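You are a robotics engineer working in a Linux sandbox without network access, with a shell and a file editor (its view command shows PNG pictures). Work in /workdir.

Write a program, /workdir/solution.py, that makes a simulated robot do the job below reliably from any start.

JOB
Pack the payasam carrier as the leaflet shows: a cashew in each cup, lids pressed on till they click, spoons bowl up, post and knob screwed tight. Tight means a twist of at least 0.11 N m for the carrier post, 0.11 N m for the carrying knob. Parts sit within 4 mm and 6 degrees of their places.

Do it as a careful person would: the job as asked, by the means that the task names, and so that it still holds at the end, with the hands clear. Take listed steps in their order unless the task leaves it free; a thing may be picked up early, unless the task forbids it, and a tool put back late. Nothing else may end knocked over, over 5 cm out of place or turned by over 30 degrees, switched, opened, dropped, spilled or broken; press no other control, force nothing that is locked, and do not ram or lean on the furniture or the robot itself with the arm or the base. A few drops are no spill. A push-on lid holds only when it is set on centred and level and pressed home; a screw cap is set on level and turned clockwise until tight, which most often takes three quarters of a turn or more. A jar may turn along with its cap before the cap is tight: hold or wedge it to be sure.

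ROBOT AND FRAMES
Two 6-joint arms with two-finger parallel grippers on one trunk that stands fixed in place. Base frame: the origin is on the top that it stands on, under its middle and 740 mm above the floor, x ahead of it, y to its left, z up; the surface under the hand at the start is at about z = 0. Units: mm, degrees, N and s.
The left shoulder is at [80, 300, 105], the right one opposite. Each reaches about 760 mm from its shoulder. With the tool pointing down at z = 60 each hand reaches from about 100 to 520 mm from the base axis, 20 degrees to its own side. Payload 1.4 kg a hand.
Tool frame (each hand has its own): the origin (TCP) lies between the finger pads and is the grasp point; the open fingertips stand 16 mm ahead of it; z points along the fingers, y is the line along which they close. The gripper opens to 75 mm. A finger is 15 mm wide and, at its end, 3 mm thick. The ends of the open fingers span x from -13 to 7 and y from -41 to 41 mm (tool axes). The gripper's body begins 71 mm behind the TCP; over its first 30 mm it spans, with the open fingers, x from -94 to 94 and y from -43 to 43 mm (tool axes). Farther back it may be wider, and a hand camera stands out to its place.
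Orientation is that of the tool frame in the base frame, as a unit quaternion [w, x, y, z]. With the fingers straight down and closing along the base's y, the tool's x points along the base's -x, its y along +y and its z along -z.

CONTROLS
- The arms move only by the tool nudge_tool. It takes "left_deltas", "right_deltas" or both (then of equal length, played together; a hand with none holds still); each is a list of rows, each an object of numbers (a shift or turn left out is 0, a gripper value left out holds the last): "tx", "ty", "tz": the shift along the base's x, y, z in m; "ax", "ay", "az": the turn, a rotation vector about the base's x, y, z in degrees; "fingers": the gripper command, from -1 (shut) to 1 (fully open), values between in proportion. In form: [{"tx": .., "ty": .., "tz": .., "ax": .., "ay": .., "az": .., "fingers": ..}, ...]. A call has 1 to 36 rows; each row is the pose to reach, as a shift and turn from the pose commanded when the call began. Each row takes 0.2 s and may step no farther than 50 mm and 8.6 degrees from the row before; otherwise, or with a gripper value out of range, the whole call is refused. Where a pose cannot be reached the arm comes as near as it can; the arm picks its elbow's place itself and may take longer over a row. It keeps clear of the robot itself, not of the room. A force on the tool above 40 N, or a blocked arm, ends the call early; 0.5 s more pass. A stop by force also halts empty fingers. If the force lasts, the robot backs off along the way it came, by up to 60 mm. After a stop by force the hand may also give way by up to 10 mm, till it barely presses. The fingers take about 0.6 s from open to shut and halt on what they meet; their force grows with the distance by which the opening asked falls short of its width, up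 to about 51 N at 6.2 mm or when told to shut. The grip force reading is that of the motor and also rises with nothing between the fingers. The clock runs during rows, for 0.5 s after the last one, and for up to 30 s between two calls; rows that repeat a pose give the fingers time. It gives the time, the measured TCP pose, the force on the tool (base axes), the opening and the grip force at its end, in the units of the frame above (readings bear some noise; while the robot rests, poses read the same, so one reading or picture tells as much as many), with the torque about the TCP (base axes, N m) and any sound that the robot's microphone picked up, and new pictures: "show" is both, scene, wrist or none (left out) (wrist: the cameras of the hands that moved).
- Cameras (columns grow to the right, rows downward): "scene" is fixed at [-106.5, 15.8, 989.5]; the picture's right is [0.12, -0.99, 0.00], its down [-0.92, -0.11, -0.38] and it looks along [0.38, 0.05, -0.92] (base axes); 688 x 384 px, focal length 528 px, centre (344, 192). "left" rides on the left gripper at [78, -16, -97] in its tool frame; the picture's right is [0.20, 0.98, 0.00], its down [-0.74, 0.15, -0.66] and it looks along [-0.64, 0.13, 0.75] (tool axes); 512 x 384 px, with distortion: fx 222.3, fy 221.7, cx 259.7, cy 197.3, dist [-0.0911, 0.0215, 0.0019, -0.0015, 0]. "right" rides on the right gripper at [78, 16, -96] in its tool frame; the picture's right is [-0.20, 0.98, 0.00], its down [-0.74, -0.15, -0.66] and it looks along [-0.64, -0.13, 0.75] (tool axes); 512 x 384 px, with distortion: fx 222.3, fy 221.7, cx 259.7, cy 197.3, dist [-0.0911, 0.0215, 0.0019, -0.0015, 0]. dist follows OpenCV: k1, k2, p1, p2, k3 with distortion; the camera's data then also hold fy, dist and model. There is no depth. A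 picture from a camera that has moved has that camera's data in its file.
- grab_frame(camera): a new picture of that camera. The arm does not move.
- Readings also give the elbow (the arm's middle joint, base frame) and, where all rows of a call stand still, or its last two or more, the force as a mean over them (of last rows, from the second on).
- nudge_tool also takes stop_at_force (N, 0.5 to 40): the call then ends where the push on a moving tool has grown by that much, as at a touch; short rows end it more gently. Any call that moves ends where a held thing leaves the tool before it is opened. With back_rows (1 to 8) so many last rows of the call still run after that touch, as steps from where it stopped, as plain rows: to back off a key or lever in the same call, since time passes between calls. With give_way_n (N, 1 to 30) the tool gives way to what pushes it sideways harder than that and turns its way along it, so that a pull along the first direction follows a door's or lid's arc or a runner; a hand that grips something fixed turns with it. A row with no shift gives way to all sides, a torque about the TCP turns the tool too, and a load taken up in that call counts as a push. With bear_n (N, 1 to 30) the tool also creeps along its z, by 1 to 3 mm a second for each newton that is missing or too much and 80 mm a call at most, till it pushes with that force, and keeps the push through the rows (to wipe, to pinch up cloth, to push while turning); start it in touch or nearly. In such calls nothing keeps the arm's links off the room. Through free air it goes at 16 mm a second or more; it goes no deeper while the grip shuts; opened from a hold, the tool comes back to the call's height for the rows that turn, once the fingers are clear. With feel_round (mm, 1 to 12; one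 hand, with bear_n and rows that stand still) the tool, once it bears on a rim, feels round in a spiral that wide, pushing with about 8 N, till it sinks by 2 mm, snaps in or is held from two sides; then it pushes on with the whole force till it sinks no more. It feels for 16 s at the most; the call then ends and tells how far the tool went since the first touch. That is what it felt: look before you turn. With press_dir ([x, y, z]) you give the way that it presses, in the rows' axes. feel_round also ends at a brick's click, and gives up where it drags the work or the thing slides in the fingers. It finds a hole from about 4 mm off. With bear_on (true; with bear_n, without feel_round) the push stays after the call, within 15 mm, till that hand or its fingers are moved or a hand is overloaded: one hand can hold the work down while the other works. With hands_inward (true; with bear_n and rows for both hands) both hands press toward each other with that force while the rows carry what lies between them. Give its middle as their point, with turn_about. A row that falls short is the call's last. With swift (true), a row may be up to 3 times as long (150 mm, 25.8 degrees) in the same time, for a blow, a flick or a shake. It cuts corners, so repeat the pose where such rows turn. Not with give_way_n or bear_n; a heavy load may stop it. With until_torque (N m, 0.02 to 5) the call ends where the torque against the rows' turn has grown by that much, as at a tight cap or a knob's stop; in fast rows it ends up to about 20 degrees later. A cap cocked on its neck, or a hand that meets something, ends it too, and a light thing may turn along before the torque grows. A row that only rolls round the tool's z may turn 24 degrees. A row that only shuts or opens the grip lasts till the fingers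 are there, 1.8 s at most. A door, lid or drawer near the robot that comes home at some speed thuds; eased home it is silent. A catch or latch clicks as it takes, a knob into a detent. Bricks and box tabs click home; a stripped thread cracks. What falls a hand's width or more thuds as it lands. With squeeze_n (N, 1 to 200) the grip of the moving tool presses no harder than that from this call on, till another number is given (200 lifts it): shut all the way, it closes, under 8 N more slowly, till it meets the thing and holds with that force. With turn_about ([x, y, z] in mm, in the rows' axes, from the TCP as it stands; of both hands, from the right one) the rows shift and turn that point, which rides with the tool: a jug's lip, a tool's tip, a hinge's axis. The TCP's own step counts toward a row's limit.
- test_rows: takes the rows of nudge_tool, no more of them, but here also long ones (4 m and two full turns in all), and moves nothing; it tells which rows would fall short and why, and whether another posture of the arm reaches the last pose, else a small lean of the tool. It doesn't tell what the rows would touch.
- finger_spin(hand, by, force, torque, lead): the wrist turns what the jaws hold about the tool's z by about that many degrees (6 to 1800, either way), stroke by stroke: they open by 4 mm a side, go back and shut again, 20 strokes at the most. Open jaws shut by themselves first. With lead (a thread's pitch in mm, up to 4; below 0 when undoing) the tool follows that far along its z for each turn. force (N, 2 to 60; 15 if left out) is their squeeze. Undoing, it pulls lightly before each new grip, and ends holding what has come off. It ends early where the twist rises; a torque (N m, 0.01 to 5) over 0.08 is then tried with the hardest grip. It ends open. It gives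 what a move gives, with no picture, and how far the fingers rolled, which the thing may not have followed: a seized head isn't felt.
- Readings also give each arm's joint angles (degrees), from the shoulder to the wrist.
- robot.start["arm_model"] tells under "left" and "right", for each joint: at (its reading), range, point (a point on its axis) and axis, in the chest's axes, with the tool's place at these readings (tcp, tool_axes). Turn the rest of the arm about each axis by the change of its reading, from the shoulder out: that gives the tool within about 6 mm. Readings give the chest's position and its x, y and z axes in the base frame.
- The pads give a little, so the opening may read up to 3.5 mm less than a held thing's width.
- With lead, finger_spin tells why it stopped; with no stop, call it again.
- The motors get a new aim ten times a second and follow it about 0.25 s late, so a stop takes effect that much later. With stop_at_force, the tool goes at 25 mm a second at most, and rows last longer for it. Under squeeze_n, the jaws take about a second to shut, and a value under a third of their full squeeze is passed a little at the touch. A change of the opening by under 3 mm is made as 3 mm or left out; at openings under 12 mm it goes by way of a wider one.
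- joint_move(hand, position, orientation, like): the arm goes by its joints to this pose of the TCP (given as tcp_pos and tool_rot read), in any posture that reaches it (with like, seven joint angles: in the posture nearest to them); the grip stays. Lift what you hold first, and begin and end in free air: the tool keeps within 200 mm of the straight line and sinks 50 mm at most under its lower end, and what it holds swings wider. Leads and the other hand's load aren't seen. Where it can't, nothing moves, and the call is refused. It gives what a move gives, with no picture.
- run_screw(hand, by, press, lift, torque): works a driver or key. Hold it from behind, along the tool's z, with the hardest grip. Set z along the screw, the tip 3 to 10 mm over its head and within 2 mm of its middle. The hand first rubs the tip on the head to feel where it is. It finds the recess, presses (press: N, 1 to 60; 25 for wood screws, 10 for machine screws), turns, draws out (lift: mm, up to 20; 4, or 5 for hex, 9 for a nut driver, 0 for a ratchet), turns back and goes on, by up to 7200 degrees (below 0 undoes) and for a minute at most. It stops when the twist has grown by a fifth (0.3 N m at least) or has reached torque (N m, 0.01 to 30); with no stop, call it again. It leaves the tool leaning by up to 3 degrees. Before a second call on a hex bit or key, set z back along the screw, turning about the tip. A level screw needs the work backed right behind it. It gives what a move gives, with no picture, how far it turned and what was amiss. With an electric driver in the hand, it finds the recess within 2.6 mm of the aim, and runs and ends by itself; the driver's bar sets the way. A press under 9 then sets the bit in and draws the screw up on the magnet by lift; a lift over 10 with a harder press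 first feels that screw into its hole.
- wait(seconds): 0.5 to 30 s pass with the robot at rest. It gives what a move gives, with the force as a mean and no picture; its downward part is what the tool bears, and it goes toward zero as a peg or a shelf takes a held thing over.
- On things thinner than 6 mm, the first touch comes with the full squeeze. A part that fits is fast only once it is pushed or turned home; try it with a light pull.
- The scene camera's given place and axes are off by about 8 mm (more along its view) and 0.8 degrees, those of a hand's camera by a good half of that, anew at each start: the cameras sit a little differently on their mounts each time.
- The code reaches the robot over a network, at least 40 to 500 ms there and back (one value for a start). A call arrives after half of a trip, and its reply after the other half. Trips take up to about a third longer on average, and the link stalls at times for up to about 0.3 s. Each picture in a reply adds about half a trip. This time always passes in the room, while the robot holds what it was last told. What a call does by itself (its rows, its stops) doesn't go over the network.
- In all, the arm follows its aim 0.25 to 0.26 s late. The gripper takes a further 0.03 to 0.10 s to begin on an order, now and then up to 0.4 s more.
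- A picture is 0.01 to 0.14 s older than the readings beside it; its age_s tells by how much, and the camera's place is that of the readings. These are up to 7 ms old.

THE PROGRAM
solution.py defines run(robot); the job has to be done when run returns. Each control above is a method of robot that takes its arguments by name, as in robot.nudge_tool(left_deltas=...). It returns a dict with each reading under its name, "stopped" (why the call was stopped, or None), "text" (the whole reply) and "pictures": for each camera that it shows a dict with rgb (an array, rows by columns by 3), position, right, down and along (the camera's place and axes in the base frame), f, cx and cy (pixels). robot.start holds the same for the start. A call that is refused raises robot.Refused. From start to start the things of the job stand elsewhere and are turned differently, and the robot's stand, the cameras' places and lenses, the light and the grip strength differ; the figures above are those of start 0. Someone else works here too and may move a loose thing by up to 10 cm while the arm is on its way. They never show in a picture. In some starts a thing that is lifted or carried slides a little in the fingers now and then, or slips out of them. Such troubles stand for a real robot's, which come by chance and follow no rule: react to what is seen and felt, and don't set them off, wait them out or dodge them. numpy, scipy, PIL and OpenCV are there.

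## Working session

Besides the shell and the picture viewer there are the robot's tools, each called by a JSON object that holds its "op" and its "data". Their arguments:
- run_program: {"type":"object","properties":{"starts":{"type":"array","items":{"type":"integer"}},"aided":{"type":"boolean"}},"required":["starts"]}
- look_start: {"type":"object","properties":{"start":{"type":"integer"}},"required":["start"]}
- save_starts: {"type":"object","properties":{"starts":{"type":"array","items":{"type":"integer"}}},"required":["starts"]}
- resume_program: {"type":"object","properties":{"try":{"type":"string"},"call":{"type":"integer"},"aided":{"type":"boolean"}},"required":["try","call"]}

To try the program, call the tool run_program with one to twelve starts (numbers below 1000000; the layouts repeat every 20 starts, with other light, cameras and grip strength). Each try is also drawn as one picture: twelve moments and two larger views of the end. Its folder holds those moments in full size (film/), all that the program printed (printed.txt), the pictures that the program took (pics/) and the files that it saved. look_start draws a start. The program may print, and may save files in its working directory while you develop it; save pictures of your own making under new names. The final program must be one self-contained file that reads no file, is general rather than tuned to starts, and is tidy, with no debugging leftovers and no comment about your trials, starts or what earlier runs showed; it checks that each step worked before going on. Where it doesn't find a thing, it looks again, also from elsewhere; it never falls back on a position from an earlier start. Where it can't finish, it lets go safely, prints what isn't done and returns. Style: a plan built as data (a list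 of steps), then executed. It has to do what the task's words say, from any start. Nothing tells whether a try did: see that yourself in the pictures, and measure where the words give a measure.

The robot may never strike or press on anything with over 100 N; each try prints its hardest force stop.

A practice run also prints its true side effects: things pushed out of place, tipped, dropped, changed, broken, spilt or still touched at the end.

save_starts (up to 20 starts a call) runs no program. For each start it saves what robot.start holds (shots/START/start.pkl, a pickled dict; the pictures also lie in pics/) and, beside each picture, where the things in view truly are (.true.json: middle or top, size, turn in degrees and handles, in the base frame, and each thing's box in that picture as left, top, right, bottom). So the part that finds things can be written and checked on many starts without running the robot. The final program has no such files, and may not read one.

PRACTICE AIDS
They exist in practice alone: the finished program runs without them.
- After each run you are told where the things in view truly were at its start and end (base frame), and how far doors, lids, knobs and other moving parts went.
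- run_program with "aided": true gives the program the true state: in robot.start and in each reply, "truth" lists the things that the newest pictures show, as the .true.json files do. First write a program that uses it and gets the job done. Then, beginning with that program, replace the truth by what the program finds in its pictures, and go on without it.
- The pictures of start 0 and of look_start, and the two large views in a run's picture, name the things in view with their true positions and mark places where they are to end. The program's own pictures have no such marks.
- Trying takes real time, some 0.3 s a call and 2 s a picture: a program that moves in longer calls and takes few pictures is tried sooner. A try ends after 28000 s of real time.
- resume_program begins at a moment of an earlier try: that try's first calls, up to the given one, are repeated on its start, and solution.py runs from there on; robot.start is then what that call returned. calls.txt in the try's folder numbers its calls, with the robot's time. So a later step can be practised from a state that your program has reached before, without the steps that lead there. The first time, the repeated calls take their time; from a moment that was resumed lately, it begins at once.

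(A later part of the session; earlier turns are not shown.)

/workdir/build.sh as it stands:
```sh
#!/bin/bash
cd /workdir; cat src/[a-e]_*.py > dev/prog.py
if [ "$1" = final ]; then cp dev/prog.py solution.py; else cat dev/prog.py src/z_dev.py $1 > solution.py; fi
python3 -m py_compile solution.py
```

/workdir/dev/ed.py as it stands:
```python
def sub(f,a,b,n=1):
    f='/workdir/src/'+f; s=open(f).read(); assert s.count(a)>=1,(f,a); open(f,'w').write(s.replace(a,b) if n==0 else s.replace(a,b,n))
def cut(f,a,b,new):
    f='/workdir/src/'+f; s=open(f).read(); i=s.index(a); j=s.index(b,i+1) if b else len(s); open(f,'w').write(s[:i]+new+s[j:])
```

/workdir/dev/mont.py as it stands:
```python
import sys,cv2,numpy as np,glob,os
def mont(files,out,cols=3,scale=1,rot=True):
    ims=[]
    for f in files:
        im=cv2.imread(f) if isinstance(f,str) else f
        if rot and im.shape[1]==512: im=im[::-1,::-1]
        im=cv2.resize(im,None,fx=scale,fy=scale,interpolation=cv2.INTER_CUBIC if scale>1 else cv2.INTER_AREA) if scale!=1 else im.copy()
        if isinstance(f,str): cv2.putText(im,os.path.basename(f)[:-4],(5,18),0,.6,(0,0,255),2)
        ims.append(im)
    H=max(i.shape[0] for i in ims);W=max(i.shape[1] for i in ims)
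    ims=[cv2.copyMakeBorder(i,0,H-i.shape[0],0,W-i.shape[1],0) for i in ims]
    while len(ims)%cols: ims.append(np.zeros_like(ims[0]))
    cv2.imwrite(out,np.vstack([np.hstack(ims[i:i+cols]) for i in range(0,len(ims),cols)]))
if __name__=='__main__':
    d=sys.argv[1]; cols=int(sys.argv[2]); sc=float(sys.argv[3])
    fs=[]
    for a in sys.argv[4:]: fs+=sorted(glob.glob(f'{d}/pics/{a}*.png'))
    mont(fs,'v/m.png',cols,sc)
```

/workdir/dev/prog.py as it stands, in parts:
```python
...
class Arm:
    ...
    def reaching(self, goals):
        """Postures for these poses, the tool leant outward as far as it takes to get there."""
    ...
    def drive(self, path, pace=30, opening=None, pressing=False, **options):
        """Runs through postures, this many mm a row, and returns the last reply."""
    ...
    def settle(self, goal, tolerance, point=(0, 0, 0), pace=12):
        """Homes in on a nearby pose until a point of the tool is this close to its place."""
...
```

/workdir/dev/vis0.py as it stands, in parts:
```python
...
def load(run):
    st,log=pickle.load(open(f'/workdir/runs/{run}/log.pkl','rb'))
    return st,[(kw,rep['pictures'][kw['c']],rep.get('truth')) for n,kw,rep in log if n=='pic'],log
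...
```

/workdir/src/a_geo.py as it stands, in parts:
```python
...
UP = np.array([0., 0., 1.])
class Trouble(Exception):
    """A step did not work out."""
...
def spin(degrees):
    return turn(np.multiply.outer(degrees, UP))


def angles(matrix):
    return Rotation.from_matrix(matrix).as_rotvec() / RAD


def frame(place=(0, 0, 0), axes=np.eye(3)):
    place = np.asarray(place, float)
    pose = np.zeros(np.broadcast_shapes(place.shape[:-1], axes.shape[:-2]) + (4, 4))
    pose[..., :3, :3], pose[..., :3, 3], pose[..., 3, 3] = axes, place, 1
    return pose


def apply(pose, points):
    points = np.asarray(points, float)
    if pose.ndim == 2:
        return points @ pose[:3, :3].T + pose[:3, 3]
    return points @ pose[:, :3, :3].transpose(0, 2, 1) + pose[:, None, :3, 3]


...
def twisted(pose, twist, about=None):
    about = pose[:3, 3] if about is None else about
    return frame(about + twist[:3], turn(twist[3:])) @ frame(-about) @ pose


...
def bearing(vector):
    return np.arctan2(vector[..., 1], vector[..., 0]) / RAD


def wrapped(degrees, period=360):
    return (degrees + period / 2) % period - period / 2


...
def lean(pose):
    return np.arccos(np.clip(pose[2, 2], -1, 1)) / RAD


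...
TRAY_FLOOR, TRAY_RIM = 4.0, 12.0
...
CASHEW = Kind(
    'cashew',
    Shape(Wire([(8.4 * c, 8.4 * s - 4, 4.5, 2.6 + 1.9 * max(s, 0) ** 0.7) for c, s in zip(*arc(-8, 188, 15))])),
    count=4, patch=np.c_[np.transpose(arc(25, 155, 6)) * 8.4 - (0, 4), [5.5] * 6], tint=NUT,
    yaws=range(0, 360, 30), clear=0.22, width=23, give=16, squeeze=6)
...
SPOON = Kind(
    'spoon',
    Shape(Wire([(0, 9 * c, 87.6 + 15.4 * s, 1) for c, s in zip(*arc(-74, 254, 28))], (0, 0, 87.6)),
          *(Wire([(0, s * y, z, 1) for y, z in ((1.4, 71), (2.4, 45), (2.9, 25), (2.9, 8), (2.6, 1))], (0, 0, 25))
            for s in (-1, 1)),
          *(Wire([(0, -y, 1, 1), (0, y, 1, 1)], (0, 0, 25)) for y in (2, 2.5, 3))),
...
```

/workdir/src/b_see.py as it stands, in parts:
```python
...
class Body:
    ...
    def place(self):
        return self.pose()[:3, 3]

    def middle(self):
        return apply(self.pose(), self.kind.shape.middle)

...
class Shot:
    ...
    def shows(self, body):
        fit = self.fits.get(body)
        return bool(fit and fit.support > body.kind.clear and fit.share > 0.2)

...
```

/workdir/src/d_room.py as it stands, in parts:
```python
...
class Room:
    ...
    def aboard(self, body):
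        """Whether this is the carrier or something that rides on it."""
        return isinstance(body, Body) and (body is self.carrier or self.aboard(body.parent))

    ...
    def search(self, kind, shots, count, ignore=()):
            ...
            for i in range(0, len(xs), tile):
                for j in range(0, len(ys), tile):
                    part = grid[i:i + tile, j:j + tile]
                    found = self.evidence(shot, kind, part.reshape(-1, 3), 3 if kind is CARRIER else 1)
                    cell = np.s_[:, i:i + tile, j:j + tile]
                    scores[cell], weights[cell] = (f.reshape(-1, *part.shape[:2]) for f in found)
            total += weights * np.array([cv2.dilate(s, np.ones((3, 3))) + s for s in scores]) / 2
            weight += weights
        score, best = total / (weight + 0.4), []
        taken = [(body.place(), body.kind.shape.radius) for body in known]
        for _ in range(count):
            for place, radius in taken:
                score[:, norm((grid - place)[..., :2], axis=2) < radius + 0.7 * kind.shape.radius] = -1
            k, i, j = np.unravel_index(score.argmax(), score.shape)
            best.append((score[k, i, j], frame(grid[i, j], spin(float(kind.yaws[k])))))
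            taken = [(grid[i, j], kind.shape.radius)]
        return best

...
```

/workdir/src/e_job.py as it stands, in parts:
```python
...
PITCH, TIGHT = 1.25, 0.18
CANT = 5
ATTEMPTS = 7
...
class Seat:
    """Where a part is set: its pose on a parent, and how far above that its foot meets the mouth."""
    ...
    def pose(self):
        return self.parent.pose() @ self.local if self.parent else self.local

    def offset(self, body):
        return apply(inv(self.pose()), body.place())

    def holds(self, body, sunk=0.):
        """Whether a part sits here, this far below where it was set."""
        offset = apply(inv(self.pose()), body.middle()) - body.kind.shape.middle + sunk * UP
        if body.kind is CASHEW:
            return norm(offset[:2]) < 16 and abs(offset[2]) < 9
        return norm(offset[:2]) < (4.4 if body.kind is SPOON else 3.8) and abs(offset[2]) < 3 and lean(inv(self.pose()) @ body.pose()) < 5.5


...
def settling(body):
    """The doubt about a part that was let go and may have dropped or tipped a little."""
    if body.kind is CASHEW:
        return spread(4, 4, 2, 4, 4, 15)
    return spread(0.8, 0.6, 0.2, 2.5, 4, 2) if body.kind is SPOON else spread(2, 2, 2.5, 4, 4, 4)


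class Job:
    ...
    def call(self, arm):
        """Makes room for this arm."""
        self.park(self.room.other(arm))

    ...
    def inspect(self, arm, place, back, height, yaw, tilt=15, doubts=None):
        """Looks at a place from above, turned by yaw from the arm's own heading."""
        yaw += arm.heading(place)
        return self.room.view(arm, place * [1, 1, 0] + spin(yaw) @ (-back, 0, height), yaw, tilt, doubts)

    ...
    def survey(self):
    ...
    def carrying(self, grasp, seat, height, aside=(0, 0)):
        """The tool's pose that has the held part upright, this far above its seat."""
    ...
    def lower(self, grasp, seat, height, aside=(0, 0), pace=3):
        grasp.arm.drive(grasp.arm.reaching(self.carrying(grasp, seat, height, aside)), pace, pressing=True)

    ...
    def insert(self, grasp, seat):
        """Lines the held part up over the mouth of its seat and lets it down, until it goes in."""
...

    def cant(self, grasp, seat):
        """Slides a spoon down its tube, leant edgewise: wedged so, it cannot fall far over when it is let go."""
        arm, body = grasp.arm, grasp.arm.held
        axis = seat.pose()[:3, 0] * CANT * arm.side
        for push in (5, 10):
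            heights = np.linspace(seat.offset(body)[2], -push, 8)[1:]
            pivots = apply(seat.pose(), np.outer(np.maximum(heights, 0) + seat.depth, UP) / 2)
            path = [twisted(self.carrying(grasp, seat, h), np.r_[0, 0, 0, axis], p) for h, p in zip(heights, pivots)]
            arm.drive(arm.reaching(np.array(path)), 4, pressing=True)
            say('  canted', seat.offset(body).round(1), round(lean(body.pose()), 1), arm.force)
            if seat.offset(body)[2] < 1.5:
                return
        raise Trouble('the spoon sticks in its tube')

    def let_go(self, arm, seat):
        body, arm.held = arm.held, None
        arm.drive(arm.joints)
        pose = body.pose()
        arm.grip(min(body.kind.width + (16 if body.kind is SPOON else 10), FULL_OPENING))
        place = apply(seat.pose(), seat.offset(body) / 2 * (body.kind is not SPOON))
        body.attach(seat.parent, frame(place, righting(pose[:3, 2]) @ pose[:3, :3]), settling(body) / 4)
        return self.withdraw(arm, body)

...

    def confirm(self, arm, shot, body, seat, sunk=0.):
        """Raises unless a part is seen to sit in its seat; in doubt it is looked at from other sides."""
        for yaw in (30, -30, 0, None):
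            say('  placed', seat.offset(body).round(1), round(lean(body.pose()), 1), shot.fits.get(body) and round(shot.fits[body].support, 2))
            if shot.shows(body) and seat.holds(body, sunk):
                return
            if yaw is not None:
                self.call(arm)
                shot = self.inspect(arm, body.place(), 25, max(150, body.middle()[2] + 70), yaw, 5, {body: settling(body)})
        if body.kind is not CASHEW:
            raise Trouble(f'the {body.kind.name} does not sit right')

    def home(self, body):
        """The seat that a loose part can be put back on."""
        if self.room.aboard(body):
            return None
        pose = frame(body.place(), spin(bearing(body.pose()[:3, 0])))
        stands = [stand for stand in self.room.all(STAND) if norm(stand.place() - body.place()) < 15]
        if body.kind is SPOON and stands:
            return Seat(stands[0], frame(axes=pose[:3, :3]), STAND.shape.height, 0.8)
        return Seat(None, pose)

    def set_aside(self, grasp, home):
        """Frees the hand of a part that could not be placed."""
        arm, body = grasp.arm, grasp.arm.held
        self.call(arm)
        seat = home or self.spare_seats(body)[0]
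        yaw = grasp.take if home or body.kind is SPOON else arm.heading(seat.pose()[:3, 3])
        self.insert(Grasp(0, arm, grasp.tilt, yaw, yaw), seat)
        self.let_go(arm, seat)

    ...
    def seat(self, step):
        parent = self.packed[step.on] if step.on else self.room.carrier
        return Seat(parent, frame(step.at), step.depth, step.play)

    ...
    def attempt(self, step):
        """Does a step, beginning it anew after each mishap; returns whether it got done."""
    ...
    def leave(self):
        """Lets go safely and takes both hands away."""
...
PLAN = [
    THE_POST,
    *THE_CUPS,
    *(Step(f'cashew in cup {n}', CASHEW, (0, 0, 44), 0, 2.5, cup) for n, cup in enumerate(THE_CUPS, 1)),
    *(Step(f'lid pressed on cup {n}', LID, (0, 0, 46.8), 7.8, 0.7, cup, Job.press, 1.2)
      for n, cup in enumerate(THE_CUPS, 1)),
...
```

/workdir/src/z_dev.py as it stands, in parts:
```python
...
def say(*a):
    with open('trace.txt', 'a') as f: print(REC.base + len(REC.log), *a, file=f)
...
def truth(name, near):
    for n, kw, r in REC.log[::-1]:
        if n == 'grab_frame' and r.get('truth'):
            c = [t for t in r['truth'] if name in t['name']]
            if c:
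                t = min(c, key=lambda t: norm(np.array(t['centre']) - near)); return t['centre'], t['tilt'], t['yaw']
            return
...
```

```bash
cd /workdir; sed -n 150,278p src/a_geo.py
```

```text
    def outline(self, eye, step):
        count = max(3, int(self.run[-1] / step))
        along = (np.arange(count) + 0.5) / count * self.run[-1]
        ends = [np.stack([np.interp(along + d, self.run, c) for c in self.knots.T], 1) for d in (-0.3, 0.3)]
        side = unit(np.cross(ends[1][:, :3] - ends[0][:, :3], eye - ends[0][:, :3]))
        signs = (-1, 1) if self.inner is None else [np.sign((side * (ends[0][:, :3] - self.inner)).sum(1))[:, None]]
        a, b = (np.vstack([end[:, :3] + s * side * end[:, 3:] for s in signs]) for end in ends)
        return (a + b) / 2, unit(b - a), unit(eye - a)


class Shape:
    def __init__(self, *pieces):
        self.pieces = pieces
        self.bands = np.vstack([piece.bands for piece in pieces])
        self.cloud = self.outline(np.array([300., 200, 100]), 5)[0]
        low, high = self.cloud.min(0), self.cloud.max(0)
        self.radius, self.height = norm(self.cloud[:, :2], axis=1).max(), high[2]
        self.middle = np.array([0, 0, (low[2] + high[2]) / 2])
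        self.size = norm(self.cloud - self.middle, axis=1).max()

    def outline(self, eye, step):
        return [np.vstack(x) for x in zip(*(piece.outline(eye, step) for piece in self.pieces))]

    def hides(self, points, eye):
        """Which points lie behind one of its conical bands, seen from the eye."""
        cx, cy, r0, z0, dr, dz = self.bands.T
        dz = np.where(dz == 0, 1e-3, dz)
        (x, y, z), (u, v, w) = points.T[..., None], (eye - points).T[..., None]
        x, y, r, s = x - cx, y - cy, r0 + dr / dz * (z - z0), dr / dz * w
        a, b, c = u * u + v * v - s * s, x * u + y * v - r * s, x * x + y * y - r * r
        with np.errstate(all='ignore'):
            t = (np.multiply.outer([-1, 1], np.sqrt(b * b - a * c)) - b) / a
            part = (z + t * w - z0) / dz
        return ((t > 0) & (t < 1) & (part >= 0) & (part <= 1)).any((0, 2))


def arc(start, end, count):
    a = np.linspace(start, end, count) * RAD
    return np.cos(a), np.sin(a)


def patch(radius, low, high):
    """A spiral of points on which a thing's colour is sampled."""
    return np.c_[np.transpose(arc(0, 1510, 12)) * np.linspace(0.6, 1, 12)[:, None] * radius,
                 np.linspace(low, high, 12)]


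# Colours as (log red/green, log green/blue, log brightness): the mean and its spread.
STEEL = (0, 0.02, 0), (0.13, 0.14, 1.2)
MIRROR = (0, 0.04, 0), (0.22, 0.18, 1.0)
PAYASAM = (0.4, 0.85, 0), (0.13, 0.3, 1.0)
NUT = (0.14, 0.46, 0.6), (0.1, 0.15, 0.6)
ORANGE = (0.56, 0.8, 0.5), (0.17, 0.33, 0.8)
CREAM = (0.02, 0.03, 0.55), (0.12, 0.14, 0.6)
BLACK = (0.03, 0.03, -1.2), (0.17, 0.17, 0.7)

DECK = 6.2
RINGS = [(x, y) for x in (40.15, -40.15) for y in (40.15, -40.15)]
TUBES = [(78, 0), (0, 78), (-78, 0), (0, -78)]
RING_TOP, TUBE_TOP, STUD_TOP = 18.7, 43.4, 17.2
TRAY_FLOOR, TRAY_RIM = 4.0, 12.0


@dataclass(eq=False)
class Kind:
    """A kind of thing: how it looks and how it is gripped."""
    name: str
    shape: Shape
    count: int = 1
    patch: np.ndarray = None
    tint: tuple = STEEL
    yaws: tuple = (0,)      # the turns at which it is looked for
    clear: float = 0.3      # the support above which a fit of its outline is believed
    tips: float = 1.3       # how high above its foot the fingertips take it
    width: float = 0
    give: float = 6         # how much less than its width the shut fingers may read
    squeeze: float = 25
    sides: tuple = ()       # the hand's yaws that suit it; any, if it is round


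CARRIER = Kind(
    'carrier',
    Shape(Lathe([(95.8, 0), (95.8, DECK), (0, DECK)], smooth=[0]),
          Lathe([(3.6, DECK), (3.6, STUD_TOP), (0, STUD_TOP)]),
          *(Lathe([(24, DECK + 0.1), (24.7, RING_TOP), (22.8, DECK + 0.1)], at) for at in RINGS),
          *(Lathe([(7.3, DECK + 0.1), (7.3, TUBE_TOP), (6.8, TUBE_TOP), (6.8, DECK)], at, [2, 3]) for at in TUBES)),
    patch=patch(90, 6, 6), yaws=range(0, 90, 15))
POST = Kind(
    'post', Shape(Lathe([(8.75, 0), (8.75, 60.6), (3.7, 60.6), (3.7, 90.5), (2.9, 92), (0, 92)], smooth=[3])),
    patch=patch(3, 10, 55), tint=MIRROR, clear=0.22, tips=32, width=17.5, squeeze=50)
CUP = Kind(
    'cup', Shape(Lathe([(21.4, 0), (25.8, 52.9), (26.1, 54.6), (24, 54.6), (24.5, 39.6), (0, 39.6)], smooth=[1])),
    count=4, patch=patch(10, 48, 48), tint=PAYASAM, tips=34, width=51)
CASHEW = Kind(
    'cashew',
    Shape(Wire([(8.4 * c, 8.4 * s - 4, 4.5, 2.6 + 1.9 * max(s, 0) ** 0.7) for c, s in zip(*arc(-8, 188, 15))])),
    count=4, patch=np.c_[np.transpose(arc(25, 155, 6)) * 8.4 - (0, 4), [5.5] * 6], tint=NUT,
    yaws=range(0, 360, 30), clear=0.22, width=23, give=16, squeeze=6)
LID = Kind(
    'lid', Shape(Lathe([(28.7, 0), (28.7, 11.8), (0, 11.8)])),
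    count=4, patch=patch(22, 12, 12), tint=ORANGE, tips=1.8, width=58, squeeze=15)
PLATE = Kind(
    'plate', Shape(Lathe([(47.3, 0), (47.3, 4), (10, 1.6), (10, 11.6), (4.3, 11.6), (4.3, 0)], smooth=[0, 5])),
    patch=patch(40, 2, 2), tips=3.2, width=20, squeeze=40)
WASHER = Kind(
    'washer', Shape(Lathe([(11, 0), (11, 7.8), (4, 7.8), (4, 0)], smooth=[3])),
    patch=patch(8.5, 7, 7), tint=CREAM, width=22, give=7, squeeze=7)
KNOB = Kind(
    'knob', Shape(Lathe([(12.3, 0), (9.7, 18.9), (16.4, 25.7), (16.4, 36.8), (0, 40)], smooth=[1])),
    patch=patch(9, 15, 36), tint=BLACK, clear=0.24, tips=22, width=35, squeeze=30)
SPOON = Kind(
    'spoon',
    Shape(Wire([(0, 9 * c, 87.6 + 15.4 * s, 1) for c, s in zip(*arc(-74, 254, 28))], (0, 0, 87.6)),
          *(Wire([(0, s * y, z, 1) for y, z in ((1.4, 71), (2.4, 45), (2.9, 25), (2.9, 8), (2.6, 1))], (0, 0, 25))
            for s in (-1, 1)),
          *(Wire([(0, -y, 1, 1), (0, y, 1, 1)], (0, 0, 25)) for y in (2, 2.5, 3))),
    count=4, patch=patch(2, 78, 96), tint=MIRROR, clear=0.22, tips=77, width=20, squeeze=20, sides=(0, 180))
STAND = Kind('stand', Shape(Lathe([(7.1, 0), (7.1, 35), (6, 35), (6, 0)], smooth=[2, 3])))

# The right hand as seen by its camera; the left one is its mirror image.
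CAMERA_MOUNT = frame((78.2, 16.1, -97.2), Rotation.from_matrix(
    [[-0.2033, -0.7383, -0.6431], [0.9791, -0.1533, -0.1336], [0, -0.6568, 0.7541]]).as_matrix())
FINGER_EDGES = (
    [(-65.9, 3.3, -55), (-5.8, -0.3, 12.6), (6.2, 0.3, 13.8), (6.2, 2.8, 13.8),
     (6.75, 7.5, -13.9), (6.5, 25.2, -55.7), (6.5, 25.2, -60)],
    [(-56.5, -2.4, -45), (-5.8, 0.3, 12.6), (6.2, -0.3, 13.8), (6.2, -2.8, 13.8),
     (7.2, -6.8, -14.1), (6.5, -22.85, -50.7), (5.1, -24.25, -66)])
FULL_OPENING = 75.0
TIP = np.array([2., 0, 15])
```

```bash
cd /workdir; ls runs/022_start5 | head -8; ls runs/022_start5/o_00[4-6]* | xargs -n1 basename | tr '\n' ' '; cat dev/ov.py; cat dev/ld.py; ls dev; python3 -c "
import json,glob
t=json.load(open(sorted(glob.glob('shots/5/pics/*scene.true.json'))[0]))
print(type(t)); 
for x in (t if isinstance(t,list) else t.get('things',t)): print(x)
" | cut -c1-200 | head -30
```

```text
calls.txt
ck_394.pkl
ck_641.pkl
ck_679.pkl
ck_69.pkl
ck_745.pkl
film
film.png
o_0040.jpg o_0042.jpg o_0044.jpg o_0047.jpg o_0049.jpg o_0051.jpg o_0053.jpg o_0055.jpg o_0057.jpg o_0059.jpg o_0061.jpg o_0063.jpg o_0065.jpg o_0067.jpg o_0069.jpg import sys; sys.path.insert(0,'/workdir/dev')
from mont import *
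# usage: ov.py run cols scale [crop x0 y0 x1 y1 as 'c=..'] calls...
run,cols,sc=sys.argv[1],int(sys.argv[2]),float(sys.argv[3]); crop=None; ims=[]
for a in sys.argv[4:]:
    if a.startswith('c='): crop=list(map(int,a[2:].split(','))); continue
    if a.startswith('r='): run=a[2:]; continue
    lo,hi=(a.split('-')*2)[:2]
    for f in sorted(glob.glob(f'/workdir/runs/{run}/o_*.jpg')):
        n=int(f[-8:-4])
        if int(lo)<=n<=int(hi):
            im=cv2.imread(f)
            if crop: im=im[crop[1]:crop[3],crop[0]:crop[2]].copy(); cv2.putText(im,str(n),(3,14),0,.5,(0,0,255),1)
            ims.append(im)
mont(ims,'/workdir/v/m.png',cols,sc,False)
"""load a checkpoint offline"""
import sys; sys.path.insert(0,'/workdir/dev')
src=open('/workdir/dev/prog.py').read()+open('/workdir/src/z_dev.py').read()
exec(src)
np.set_printoptions(suppress=True,linewidth=200)
class _R: start=None; Refused=Exception
REC=_Rec(_R())
def say(*a): print(*a)
MN.pkl
ba1.pkl
ba1.py
ba2.pkl
ba2.py
base0.py
cl.py
crop.py
ed.py
fing1.py
fing2.py
fing3.pkl
fing3.py
fr2.py
fric.py
jl.py
kfit.py
kin.py
ld.py
mont.py
ov.py
prog.py
rp.py
rp2.py
rz.py
t1.py
t2.py
t3.py
t4.py
t5.py
t6.py
t7.py
t8.py
t9.py
tr.sh
vis0.py
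x1.py
x2.py
x3.py
x4.py
x5.py
x6.py
x7.py
<class 'dict'>
{'name': 'carrier base', 'centre': [315.0, 120.0, 22.0], 'size': [192.0, 192.0, 43.0], 'yaw': -90.0, 'tilt': 0, 'foot_top_z': [0.0, 43.0], 'box': [264, 165, 358, 246]}
{'name': 'payasam cup', 'centre': [247.0, 289.0, 32.0], 'size': [52.0, 52.0, 55.0], 'yaw': 83.0, 'tilt': 0, 'foot_top_z': [4.0, 59.0], 'box': [206, 168, 235, 203]}
{'name': 'payasam spoon', 'centre': [414.0, -40.0, 56.0], 'size': [21.0, 4.0, 104.0], 'yaw': -90.0, 'tilt': 4, 'foot_top_z': [4.0, 107.0], 'box': [402, 169, 412, 196]}
{'name': 'payasam cup', 'centre': [218.0, 431.0, 32.0], 'size': [52.0, 52.0, 55.0], 'yaw': 21.0, 'tilt': 0, 'foot_top_z': [4.0, 59.0], 'box': [169, 165, 173, 181]}
{'name': 'fried cashew', 'centre': [407.0, 472.0, 9.0], 'size': [25.0, 17.0, 9.0], 'yaw': 20.0, 'tilt': 0, 'foot_top_z': [4.0, 13.0], 'box': [201, 111, 208, 119]}
{'name': 'payasam spoon', 'centre': [414.0, -90.0, 56.0], 'size': [21.0, 4.0, 104.0], 'yaw': -90.0, 'tilt': 4, 'foot_top_z': [4.0, 107.0], 'box': [425, 179, 437, 206]}
{'name': 'payasam cup', 'centre': [362.0, 292.0, 32.0], 'size': [52.0, 52.0, 55.0], 'yaw': 65.0, 'tilt': 0, 'foot_top_z': [4.0, 59.0], 'box': [240, 132, 266, 165]}
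{'name': 'fried cashew', 'centre': [206.0, 353.0, 9.0], 'size': [25.0, 17.0, 9.0], 'yaw': 21.0, 'tilt': 0, 'foot_top_z': [4.0, 13.0], 'box': [182, 190, 191, 200]}
{'name': 'payasam spoon', 'centre': [414.0, -140.0, 56.0], 'size': [21.0, 4.0, 104.0], 'yaw': -90.0, 'tilt': 4, 'foot_top_z': [4.0, 107.0], 'box': [448, 190, 462, 217]}
{'name': 'payasam cup', 'centre': [324.0, 394.0, 32.0], 'size': [52.0, 52.0, 55.0], 'yaw': 112.0, 'tilt': 0, 'foot_top_z': [4.0, 59.0], 'box': [191, 126, 218, 159]}
{'name': 'fried cashew', 'centre': [396.0, 368.0, 9.0], 'size': [25.0, 17.0, 9.0], 'yaw': 86.0, 'tilt': 0, 'foot_top_z': [4.0, 13.0], 'box': [233, 131, 242, 138]}
{'name': 'payasam spoon', 'centre': [414.0, -190.0, 56.0], 'size': [21.0, 4.0, 104.0], 'yaw': -90.0, 'tilt': 4, 'foot_top_z': [4.0, 107.0], 'box': [473, 200, 487, 228]}
{'name': 'keeper plate', 'centre': [265.0, -233.0, 10.0], 'size': [94.0, 94.0, 12.0], 'yaw': 90.0, 'tilt': 0, 'foot_top_z': [4.0, 16.0], 'box': [437, 280, 491, 329]}
{'name': 'thick washer', 'centre': [350.0, -198.0, 8.0], 'size': [22.0, 22.0, 8.0], 'yaw': 90.0, 'tilt': 0, 'foot_top_z': [4.0, 12.0], 'box': [458, 253, 470, 265]}
{'name': 'cup lid', 'centre': [241.0, -33.0, 10.0], 'size': [59.0, 59.0, 12.0], 'yaw': 124.0, 'tilt': 0, 'foot_top_z': [4.0, 17.0], 'box': [343, 249, 374, 279]}
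{'name': 'cup lid', 'centre': [238.0, -131.0, 10.0], 'size': [59.0, 59.0, 12.0], 'yaw': -61.0, 'tilt': 0, 'foot_top_z': [4.0, 17.0], 'box': [389, 274, 422, 305]}
```

```bash
cd /workdir; python3 dev/ov.py 022_start5 4 0.5 55-69; ls runs/022_start5/pics | head -5
```

```text
000_left.json
000_left.png
000_right.json
000_right.png
000_scene.json
```

View /workdir/v/m.png

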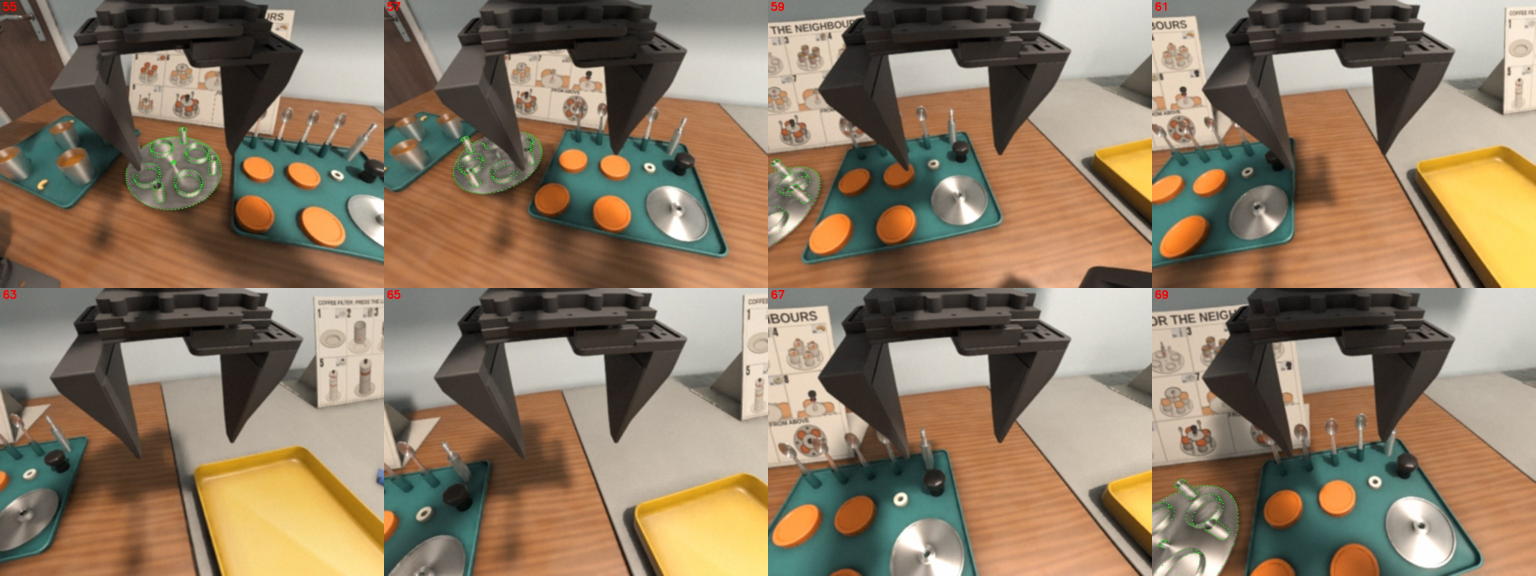

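```bash
cd /workdir; cat dev/ed.py; cp -r src src_bak2; python3 - <<'E'
import sys; sys.path.insert(0,'dev')
from ed import *
f='src/d_room.py'
sub(f,"""        score, best = total / (weight + 0.4), []
        taken = [(body.place(), body.kind.shape.radius) for body in known]
""","""        score, best = total / (weight + 0.4), []
        if kind is SPOON:
            score *= grid[..., 2] == TRAY_FLOOR
        apart = max(kind.shape.radius, kind.shape.height / 4)
        taken = [(body.place(), apart if body.kind is kind else body.kind.shape.radius) for body in known]
""")
sub(f,"taken = [(grid[i, j], kind.shape.radius)]","taken = [(grid[i, j], apart)]")
f='src/e_job.py'
cut(f,"    def cant(self","    def let_go(",'''    def cant(self, grasp, seat):
        """Slides a spoon down its tube and leans it edgewise: wedged so, it cannot fall far over when it is let go."""
        arm, body = grasp.arm, grasp.arm.held
        self.lower(grasp, seat, 17, pace=4)
        arm.settle(self.carrying(grasp, seat, 14), 1.0, body.local[:3, 3])
        say('  slid', seat.offset(body).round(1), round(lean(body.pose()), 1), arm.force)
        heights = np.linspace(11, -1, 6)
        pivots = apply(seat.pose(), np.outer(heights + seat.depth, UP) / 2)
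        twist = np.r_[0, 0, 0, seat.pose()[:3, 0] * CANT * arm.side]
        path = [twisted(self.carrying(grasp, seat, height), twist, pivot) for height, pivot in zip(heights, pivots)]
        arm.drive(arm.reaching(np.array(path)), 4, pressing=True)
        say('  canted', seat.offset(body).round(1), round(lean(body.pose()), 1), arm.force)
        if seat.offset(body)[2] > 20:
            raise Trouble('the spoon sticks in its tube')

''')
sub(f,"CANT = 5","CANT = 4.5")
cut(f,"    def confirm(self","    def home(",'''    def confirm(self, arm, shot, body, seat, sunk=0.):
        """Raises if a part is seen to be out of its seat, or missed there; in doubt it is looked at from other sides."""
        for yaw in (30, -30, 0, None):
            say('  placed', seat.offset(body).round(1), round(lean(body.pose()), 1), shot.fits.get(body) and round(shot.fits[body].support, 2))
            if shot.shows(body) and seat.holds(body, sunk):
                return
            if yaw is not None:
                self.call(arm)
                shot = self.inspect(arm, body.place(), 25, max(150, body.middle()[2] + 70), yaw, 5, {body: settling(body)})
        if body.kind is not CASHEW and (body.misses > 2 or not seat.holds(body, sunk)):
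            raise Trouble(f'the {body.kind.name} does not sit right')

''')
cut(f,"    def home(self","    def set_aside(",'''    def home(self, body):
        """The seat that a loose part can be put back on."""
        if body.kind is not SPOON and not self.room.aboard(body):
            return Seat(None, frame(body.place(), spin(bearing(body.pose()[:3, 0]))))

''')
E
cat > dev/x7.py <<'E'
_letgo = Job.let_go
def _confirm(self, arm, shot, body, seat, sunk=0.):
    t = truth('spoon', body.middle()); c = truth('carrier base', 0)
    d = t and c and np.array(t[0]) - apply(frame(c[0], spin(wrapped(c[2], 90))), seat.local[:3, 3] + (0, 0, 30))
    say('RESULT true', d if d is None else d.round(1), t and t[1:], 'est', (apply(inv(seat.pose()), body.middle()) - (0, 0, 52)).round(1), angles((inv(seat.pose()) @ body.pose())[:3, :3]).round(1), shot.fits.get(body) and round(shot.fits[body].support, 2))
    _conf0(self, arm, shot, body, seat, sunk)
_conf0 = Job.confirm
Job.confirm = _confirm
def experiment(robot):
    job = Job(robot); job.survey()
    for step in PLAN[16:]: job.attempt(step)
    job.leave()
E
./build.sh dev/x7.py; sed -n 1,120p src/b_see.py
```

```text
def sub(f,a,b,n=1):
    f='/workdir/src/'+f; s=open(f).read(); assert s.count(a)>=1,(f,a); open(f,'w').write(s.replace(a,b) if n==0 else s.replace(a,b,n))
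def cut(f,a,b,new):
    f='/workdir/src/'+f; s=open(f).read(); i=s.index(a); j=s.index(b,i+1) if b else len(s); open(f,'w').write(s[:i]+new+s[j:])


# -------------------------------------------------------------- estimation

class Belief:
    """The joint covariance of everything that is estimated; each node keeps its own mean."""

    def __init__(self):
        self.cov, self.nodes = np.zeros((0, 0)), []

    def enrol(self, node, cov):
        node.slot = slice(len(self.cov), len(self.cov) + len(cov))
        self.cov = np.pad(self.cov, (0, len(cov)))
        self.nodes.append(node)
        self.loosen(node, cov)

    def loosen(self, node, cov):
        self.cov[node.slot, node.slot] += cov

    def reset(self, node, cov):
        self.cov[node.slot] = self.cov[:, node.slot] = 0
        self.loosen(node, cov)

    def update(self, rows, weight, pull):
        """Takes in evidence, in information form, on these combinations of the state."""
        cross = self.cov @ rows.T
        gain = cross @ inv(np.eye(len(rows)) + weight @ rows @ cross)
        self.cov -= gain @ weight @ cross.T
        self.cov = (self.cov + self.cov.T) / 2
        change = gain @ pull
        for node in self.nodes:
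            node.correct(change[node.slot])


class Body:
    """A rigid thing that rests in the room or rides on a parent (the carrier or a hand)."""

    def __init__(self, belief, kind, local, cov, parent=None):
        self.belief, self.kind, self.local, self.parent = belief, kind, local, parent
        self.misses = 0
        belief.enrol(self, cov)

    def base(self):
        return self.parent.pose() if self.parent else np.eye(4)

    def pose(self):
        return self.base() @ self.local

    def place(self):
        return self.pose()[:3, 3]

    def middle(self):
        return apply(self.pose(), self.kind.shape.middle)

    def correct(self, twist):
        self.local = twisted(self.local, twist)

    def sway(self, point):
        """How its own twist, given in the parent's axes, moves it about a point of the room."""
        return lever(point - self.place()) @ np.kron(np.eye(2), self.base()[:3, :3])

    def motion(self, point):
        rows = self.parent.motion(point) if self.parent else np.zeros((6, len(self.belief.cov)))
        rows[:, self.slot] += self.sway(point)
        return rows

    def attach(self, parent, pose, cov):
        self.parent, self.misses = parent, 0
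        self.local = inv(self.base()) @ pose
        self.belief.reset(self, cov)


class Shot:
    """One picture of a hand camera, prepared for fitting outlines."""

    def __init__(self, picture, camera):
        self.lens = picture['f'], picture['fy'], picture['cx'], picture['cy'], picture['dist']
        self.camera = camera
        rgb = picture['rgb'].astype(np.float32) + 8
        self.image = cv2.GaussianBlur(20 * np.sqrt(rgb), (0, 0), 0.6)
        gx, gy = (cv2.Sobel(self.image, -1, *order) / 8 for order in ((1, 0), (0, 1)))
        xx, xy, yy = (gx * gx).sum(2), (gx * gy).sum(2), (gy * gy).sum(2)
        c, s = (v[:, None, None].astype(np.float32) for v in arc(0, 157.5, 8))
        slope = np.sqrt(np.maximum(xx * c * c + 2 * xy * c * s + yy * s * s, 0))
        slope = np.minimum(slope / 18, 1)
        self.ridges = {0: slope - np.roll(slope, 4, 0)}
        red, green, blue = np.log(cv2.GaussianBlur(rgb, (0, 0), 0.8)).transpose(2, 0, 1)
        bright = np.maximum(red, green)
        self.tint = np.dstack([red - green, green - blue, bright - np.median(bright[:280])])
        self.arm, self.fits, self.unexplained = None, {}, None
        self.free = np.pad(np.ones(np.subtract(red.shape, 8), np.uint8), 4)

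    def shows(self, body):
        fit = self.fits.get(body)
        return bool(fit and fit.support > body.kind.clear and fit.share > 0.2)

    def ridge(self, blur):
        """For eight directions, how clearly an edge runs across each pixel."""
        if blur not in self.ridges:
            self.ridges[blur] = np.array([cv2.GaussianBlur(m, (0, 0), blur) for m in self.ridges[0]])
        return self.ridges[blur]

    def project(self, points):
        fx, fy, cx, cy, (k1, k2, p1, p2, _) = self.lens
        local = (points - self.camera[:3, 3]) @ self.camera[:3, :3]
        x, y = (local[..., i] / np.maximum(local[..., 2], 1) for i in (0, 1))
        r2 = np.minimum(x * x + y * y, 4)
        scale = 1 + k1 * r2 + k2 * r2 * r2
        return np.stack([fx * (x * scale + 2 * p1 * x * y + p2 * (r2 + 2 * x * x)) + cx,
                         fy * (y * scale + 2 * p2 * x * y + p1 * (r2 + 2 * y * y)) + cy], -1)

    def index(self, pixels):
        rows, columns = self.free.shape
        return (np.clip(pixels[..., 1] + 0.5, 0, rows - 1).astype(int),
                np.clip(pixels[..., 0] + 0.5, 0, columns - 1).astype(int))

    def blot(self, mask, points, margin):
        """Clears the mask where the convex hull of these points shows."""
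        hull = cv2.convexHull(np.clip(self.project(points), -2000, 2000).astype(np.int32))
        cv2.fillPoly(mask, [hull], 0)Traceback (most recent call last):
  File "<stdin>", line 4, in <module>
  File "/workdir/dev/ed.py", line 2, in sub
    f='/workdir/src/'+f; s=open(f).read(); assert s.count(a)>=1,(f,a); open(f,'w').write(s.replace(a,b) if n==0 else s.replace(a,b,n))
                           ~~~~^^^
FileNotFoundError: [Errno 2] No such file or directory: '/workdir/src/src/d_room.py'
```

```bash
cd /workdir; python3 - <<'E'
import sys; sys.path.insert(0,'dev')
from ed import *
f='d_room.py'
sub(f,"""        score, best = total / (weight + 0.4), []
        taken = [(body.place(), body.kind.shape.radius) for body in known]
""","""        score, best = total / (weight + 0.4), []
        if kind is SPOON:
            score *= grid[..., 2] == TRAY_FLOOR
        apart = max(kind.shape.radius, kind.shape.height / 4)
        taken = [(body.place(), apart if body.kind is kind else body.kind.shape.radius) for body in known]
""")
sub(f,"taken = [(grid[i, j], kind.shape.radius)]","taken = [(grid[i, j], apart)]")
f='e_job.py'
cut(f,"    def cant(self","    def let_go(",'''    def cant(self, grasp, seat):
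        """Slides a spoon down its tube and leans it edgewise: wedged so, it cannot fall far over when it is let go."""
        arm, body = grasp.arm, grasp.arm.held
        self.lower(grasp, seat, 17, pace=4)
        arm.settle(self.carrying(grasp, seat, 14), 1.0, body.local[:3, 3])
        say('  slid', seat.offset(body).round(1), round(lean(body.pose()), 1), arm.force)
        heights = np.linspace(11, -1, 6)
        pivots = apply(seat.pose(), np.outer(heights + seat.depth, UP) / 2)
        twist = np.r_[0, 0, 0, seat.pose()[:3, 0] * CANT * arm.side]
        path = [twisted(self.carrying(grasp, seat, height), twist, pivot) for height, pivot in zip(heights, pivots)]
        arm.drive(arm.reaching(np.array(path)), 4, pressing=True)
        say('  canted', seat.offset(body).round(1), round(lean(body.pose()), 1), arm.force)
        if seat.offset(body)[2] > 20:
            raise Trouble('the spoon sticks in its tube')

''')
sub(f,"CANT = 5","CANT = 4.5")
cut(f,"    def confirm(self","    def home(",'''    def confirm(self, arm, shot, body, seat, sunk=0.):
        """Raises if a part is seen to be out of its seat, or missed there; in doubt it is looked at from other sides."""
        for yaw in (30, -30, 0, None):
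            say('  placed', seat.offset(body).round(1), round(lean(body.pose()), 1), shot.fits.get(body) and round(shot.fits[body].support, 2))
            if shot.shows(body) and seat.holds(body, sunk):
                return
            if yaw is not None:
                self.call(arm)
                shot = self.inspect(arm, body.place(), 25, max(150, body.middle()[2] + 70), yaw, 5, {body: settling(body)})
        if body.kind is not CASHEW and (body.misses > 2 or not seat.holds(body, sunk)):
            raise Trouble(f'the {body.kind.name} does not sit right')

''')
cut(f,"    def home(self","    def set_aside(",'''    def home(self, body):
        """The seat that a loose part can be put back on."""
        if body.kind is not SPOON and not self.room.aboard(body):
            return Seat(None, frame(body.place(), spin(bearing(body.pose()[:3, 0]))))

''')
E
./build.sh dev/x7.py; sed -n 120,217p src/b_see.py
```

```text
        cv2.fillPoly(mask, [hull], 0)
        cv2.polylines(mask, [hull], True, 0, 2 * margin + 1)

    def across(self, points, tangents):
        """The pixels of outline points, the picture's normals there, and their direction bins."""
        pixels = self.project(points)
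        normals = unit(self.project(points + 0.1 * tangents) - pixels)[:, ::-1] * [-1, 1]
        return pixels, normals, np.round(bearing(normals) / 22.5).astype(int) % 8

    def flow(self, points, about):
        """How the points' pixels move under a twist."""
        moves = np.concatenate([np.tile(np.eye(3), (len(points), 1, 1)),
                                np.cross(np.eye(3), (points - about)[:, None]) * RAD], 1)
        pixels = self.project(points)[:, None]
        return (self.project(points[:, None] + 0.05 * moves) - pixels).transpose(0, 2, 1) / 0.05

    def edges(self, pixels, normals, reach=5):
        """Offsets along the normals, and the strength of the edge that peaks at each."""
        offsets = np.arange(-reach - 1, reach + 1.1, 0.5)
        line = pixels[:, None] + offsets[:, None] * normals[:, None]
        beside = normals[:, None, ::-1] * [-1, 1]
        strip = sum(cv2.remap(self.image, (line + k * beside).astype(np.float32), None, cv2.INTER_CUBIC,
                              borderMode=cv2.BORDER_REPLICATE) for k in (-1, 0, 1)) / 3
        slope = norm(strip[:, 2:] - strip[:, :-2], axis=2)
        a, b, c = slope[:, :-2], slope[:, 1:-1], slope[:, 2:]
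        shift = np.clip(0.25 * (a - c) / np.minimum(a - 2 * b + c, -1e-6), -0.5, 0.5)
        return offsets[2:-2] + shift, np.where((b > a) & (b >= c) & (b > 4), b, 0)

    def align(self, pixels, bins, flow, cov, seed):
        """The twist within this covariance that lays an outline best on the picture's edges."""
        values, vectors = np.linalg.eigh(cov)
        root = vectors * np.sqrt(np.maximum(values, 1e-9))
        pick = slice(None, None, len(pixels) // 150 + 1)
        pixels, bins, flow = pixels[pick], bins[pick], flow[pick] @ root
        doubt = np.sqrt(np.square(flow).sum((1, 2)).mean())
        if doubt < 0.8:
            return np.zeros(6)
        random = np.random.default_rng(seed)
        tries = random.normal(size=(int(np.clip(500 * doubt, 600, 5000)), 6)) * 1.4
        for blur in (3, 2, 2, 2, 1, 1, 1) if doubt > 6 else (2, 1, 1, 1) if doubt > 3 else (1, 1):
            moved = pixels + (tries @ flow.reshape(-1, 6).T).reshape(len(tries), -1, 2)
            score = self.ridge(blur)[(bins, *self.index(moved))].mean(1) - 0.002 * np.square(tries).sum(1)
            best = tries[np.argsort(-score)[:20]]
            scatter = random.normal(size=(400, 20)) @ (best - best.mean(0)) / 4.5
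            tries = np.vstack([best, best[random.integers(10, size=400)] + 0.7 * scatter])
        return root @ best[0]


@dataclass
class Match:
    """An outline fitted to a picture: the twist found, what it tells, and how well it fits."""
    twist: np.ndarray
    weight: np.ndarray
    pull: np.ndarray
    support: float
    share: float
    length: int


def outline(shot, shape, pose, screens=(), pitch=2.5):
    """The outline of a shape that a shot can show, and what share of the whole that is."""
    eye = shot.camera[:3, 3]
    near = apply(inv(pose), eye)
    points, tangents, normals = shape.outline(near, pitch * norm(near - shape.middle) / shot.lens[0])
    keep = ~shape.hides(points + 0.3 * normals, near)
    whole = keep.sum()
    points, tangents, normals = apply(pose, points), tangents @ pose[:3, :3].T, normals @ pose[:3, :3].T
    keep &= shot.free[shot.index(shot.project(points))] > 0
    for screen, where in screens:
        into = inv(where)
        keep[keep] = ~screen.hides(apply(into, points[keep] + 0.4 * normals[keep]), apply(into, eye))
    return points[keep], tangents[keep], keep.sum() / max(whole, 1)


def match(shot, shape, pose, cov, screens=(), seed=0):
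    """Fits a shape, whose twist about its middle has this covariance; None if it is out of sight."""
    about, twist = apply(pose, shape.middle), np.zeros(6)
    for coarse in (True, False):
        points, tangents, share = outline(shot, shape, twisted(pose, twist, about), screens)
        if len(points) < 12:
            return None
        pixels, normals, bins = shot.across(points, tangents)
        flow = shot.flow(points, about + twist[:3])
        if coarse:
            twist = shot.align(pixels, bins, flow, cov, seed)
    start, rows, each = twist, np.einsum('ki,kij->kj', normals, flow), np.arange(len(points))
    offsets, strength = shot.edges(pixels, normals)
    for scale in (1.5, 1.2, 1.0, 0.9, 0.9):
        gaps = offsets - (rows @ (twist - start))[:, None]
        best = (np.sqrt(strength) * np.exp(-0.5 * (gaps / scale) ** 2)).argmax(1)
        gap, clear = gaps[each, best], np.minimum(strength[each, best] / 15, 1)
        trust = clear / (1 + (gap / (0.55 * scale)) ** 2) ** 1.5 / 0.5 ** 2
        weight, pull = rows.T @ (rows * trust[:, None]), rows.T @ (trust * (gap + rows @ twist))
        twist = cov @ solve(np.eye(6) + weight @ cov, pull)
    found = shot.index(pixels + flow @ (twist - start))
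    support = np.mean(np.maximum(shot.ridge(0)[(bins, *found)], 0) * (abs(gap) < 1))
    floor = inv(np.eye(6) + weight @ spread(0.15, 0.15, 0.25, 0.2, 0.2, 0.2))
    return Match(twist, floor @ weight, floor @ pull, support, share, len(points))
```

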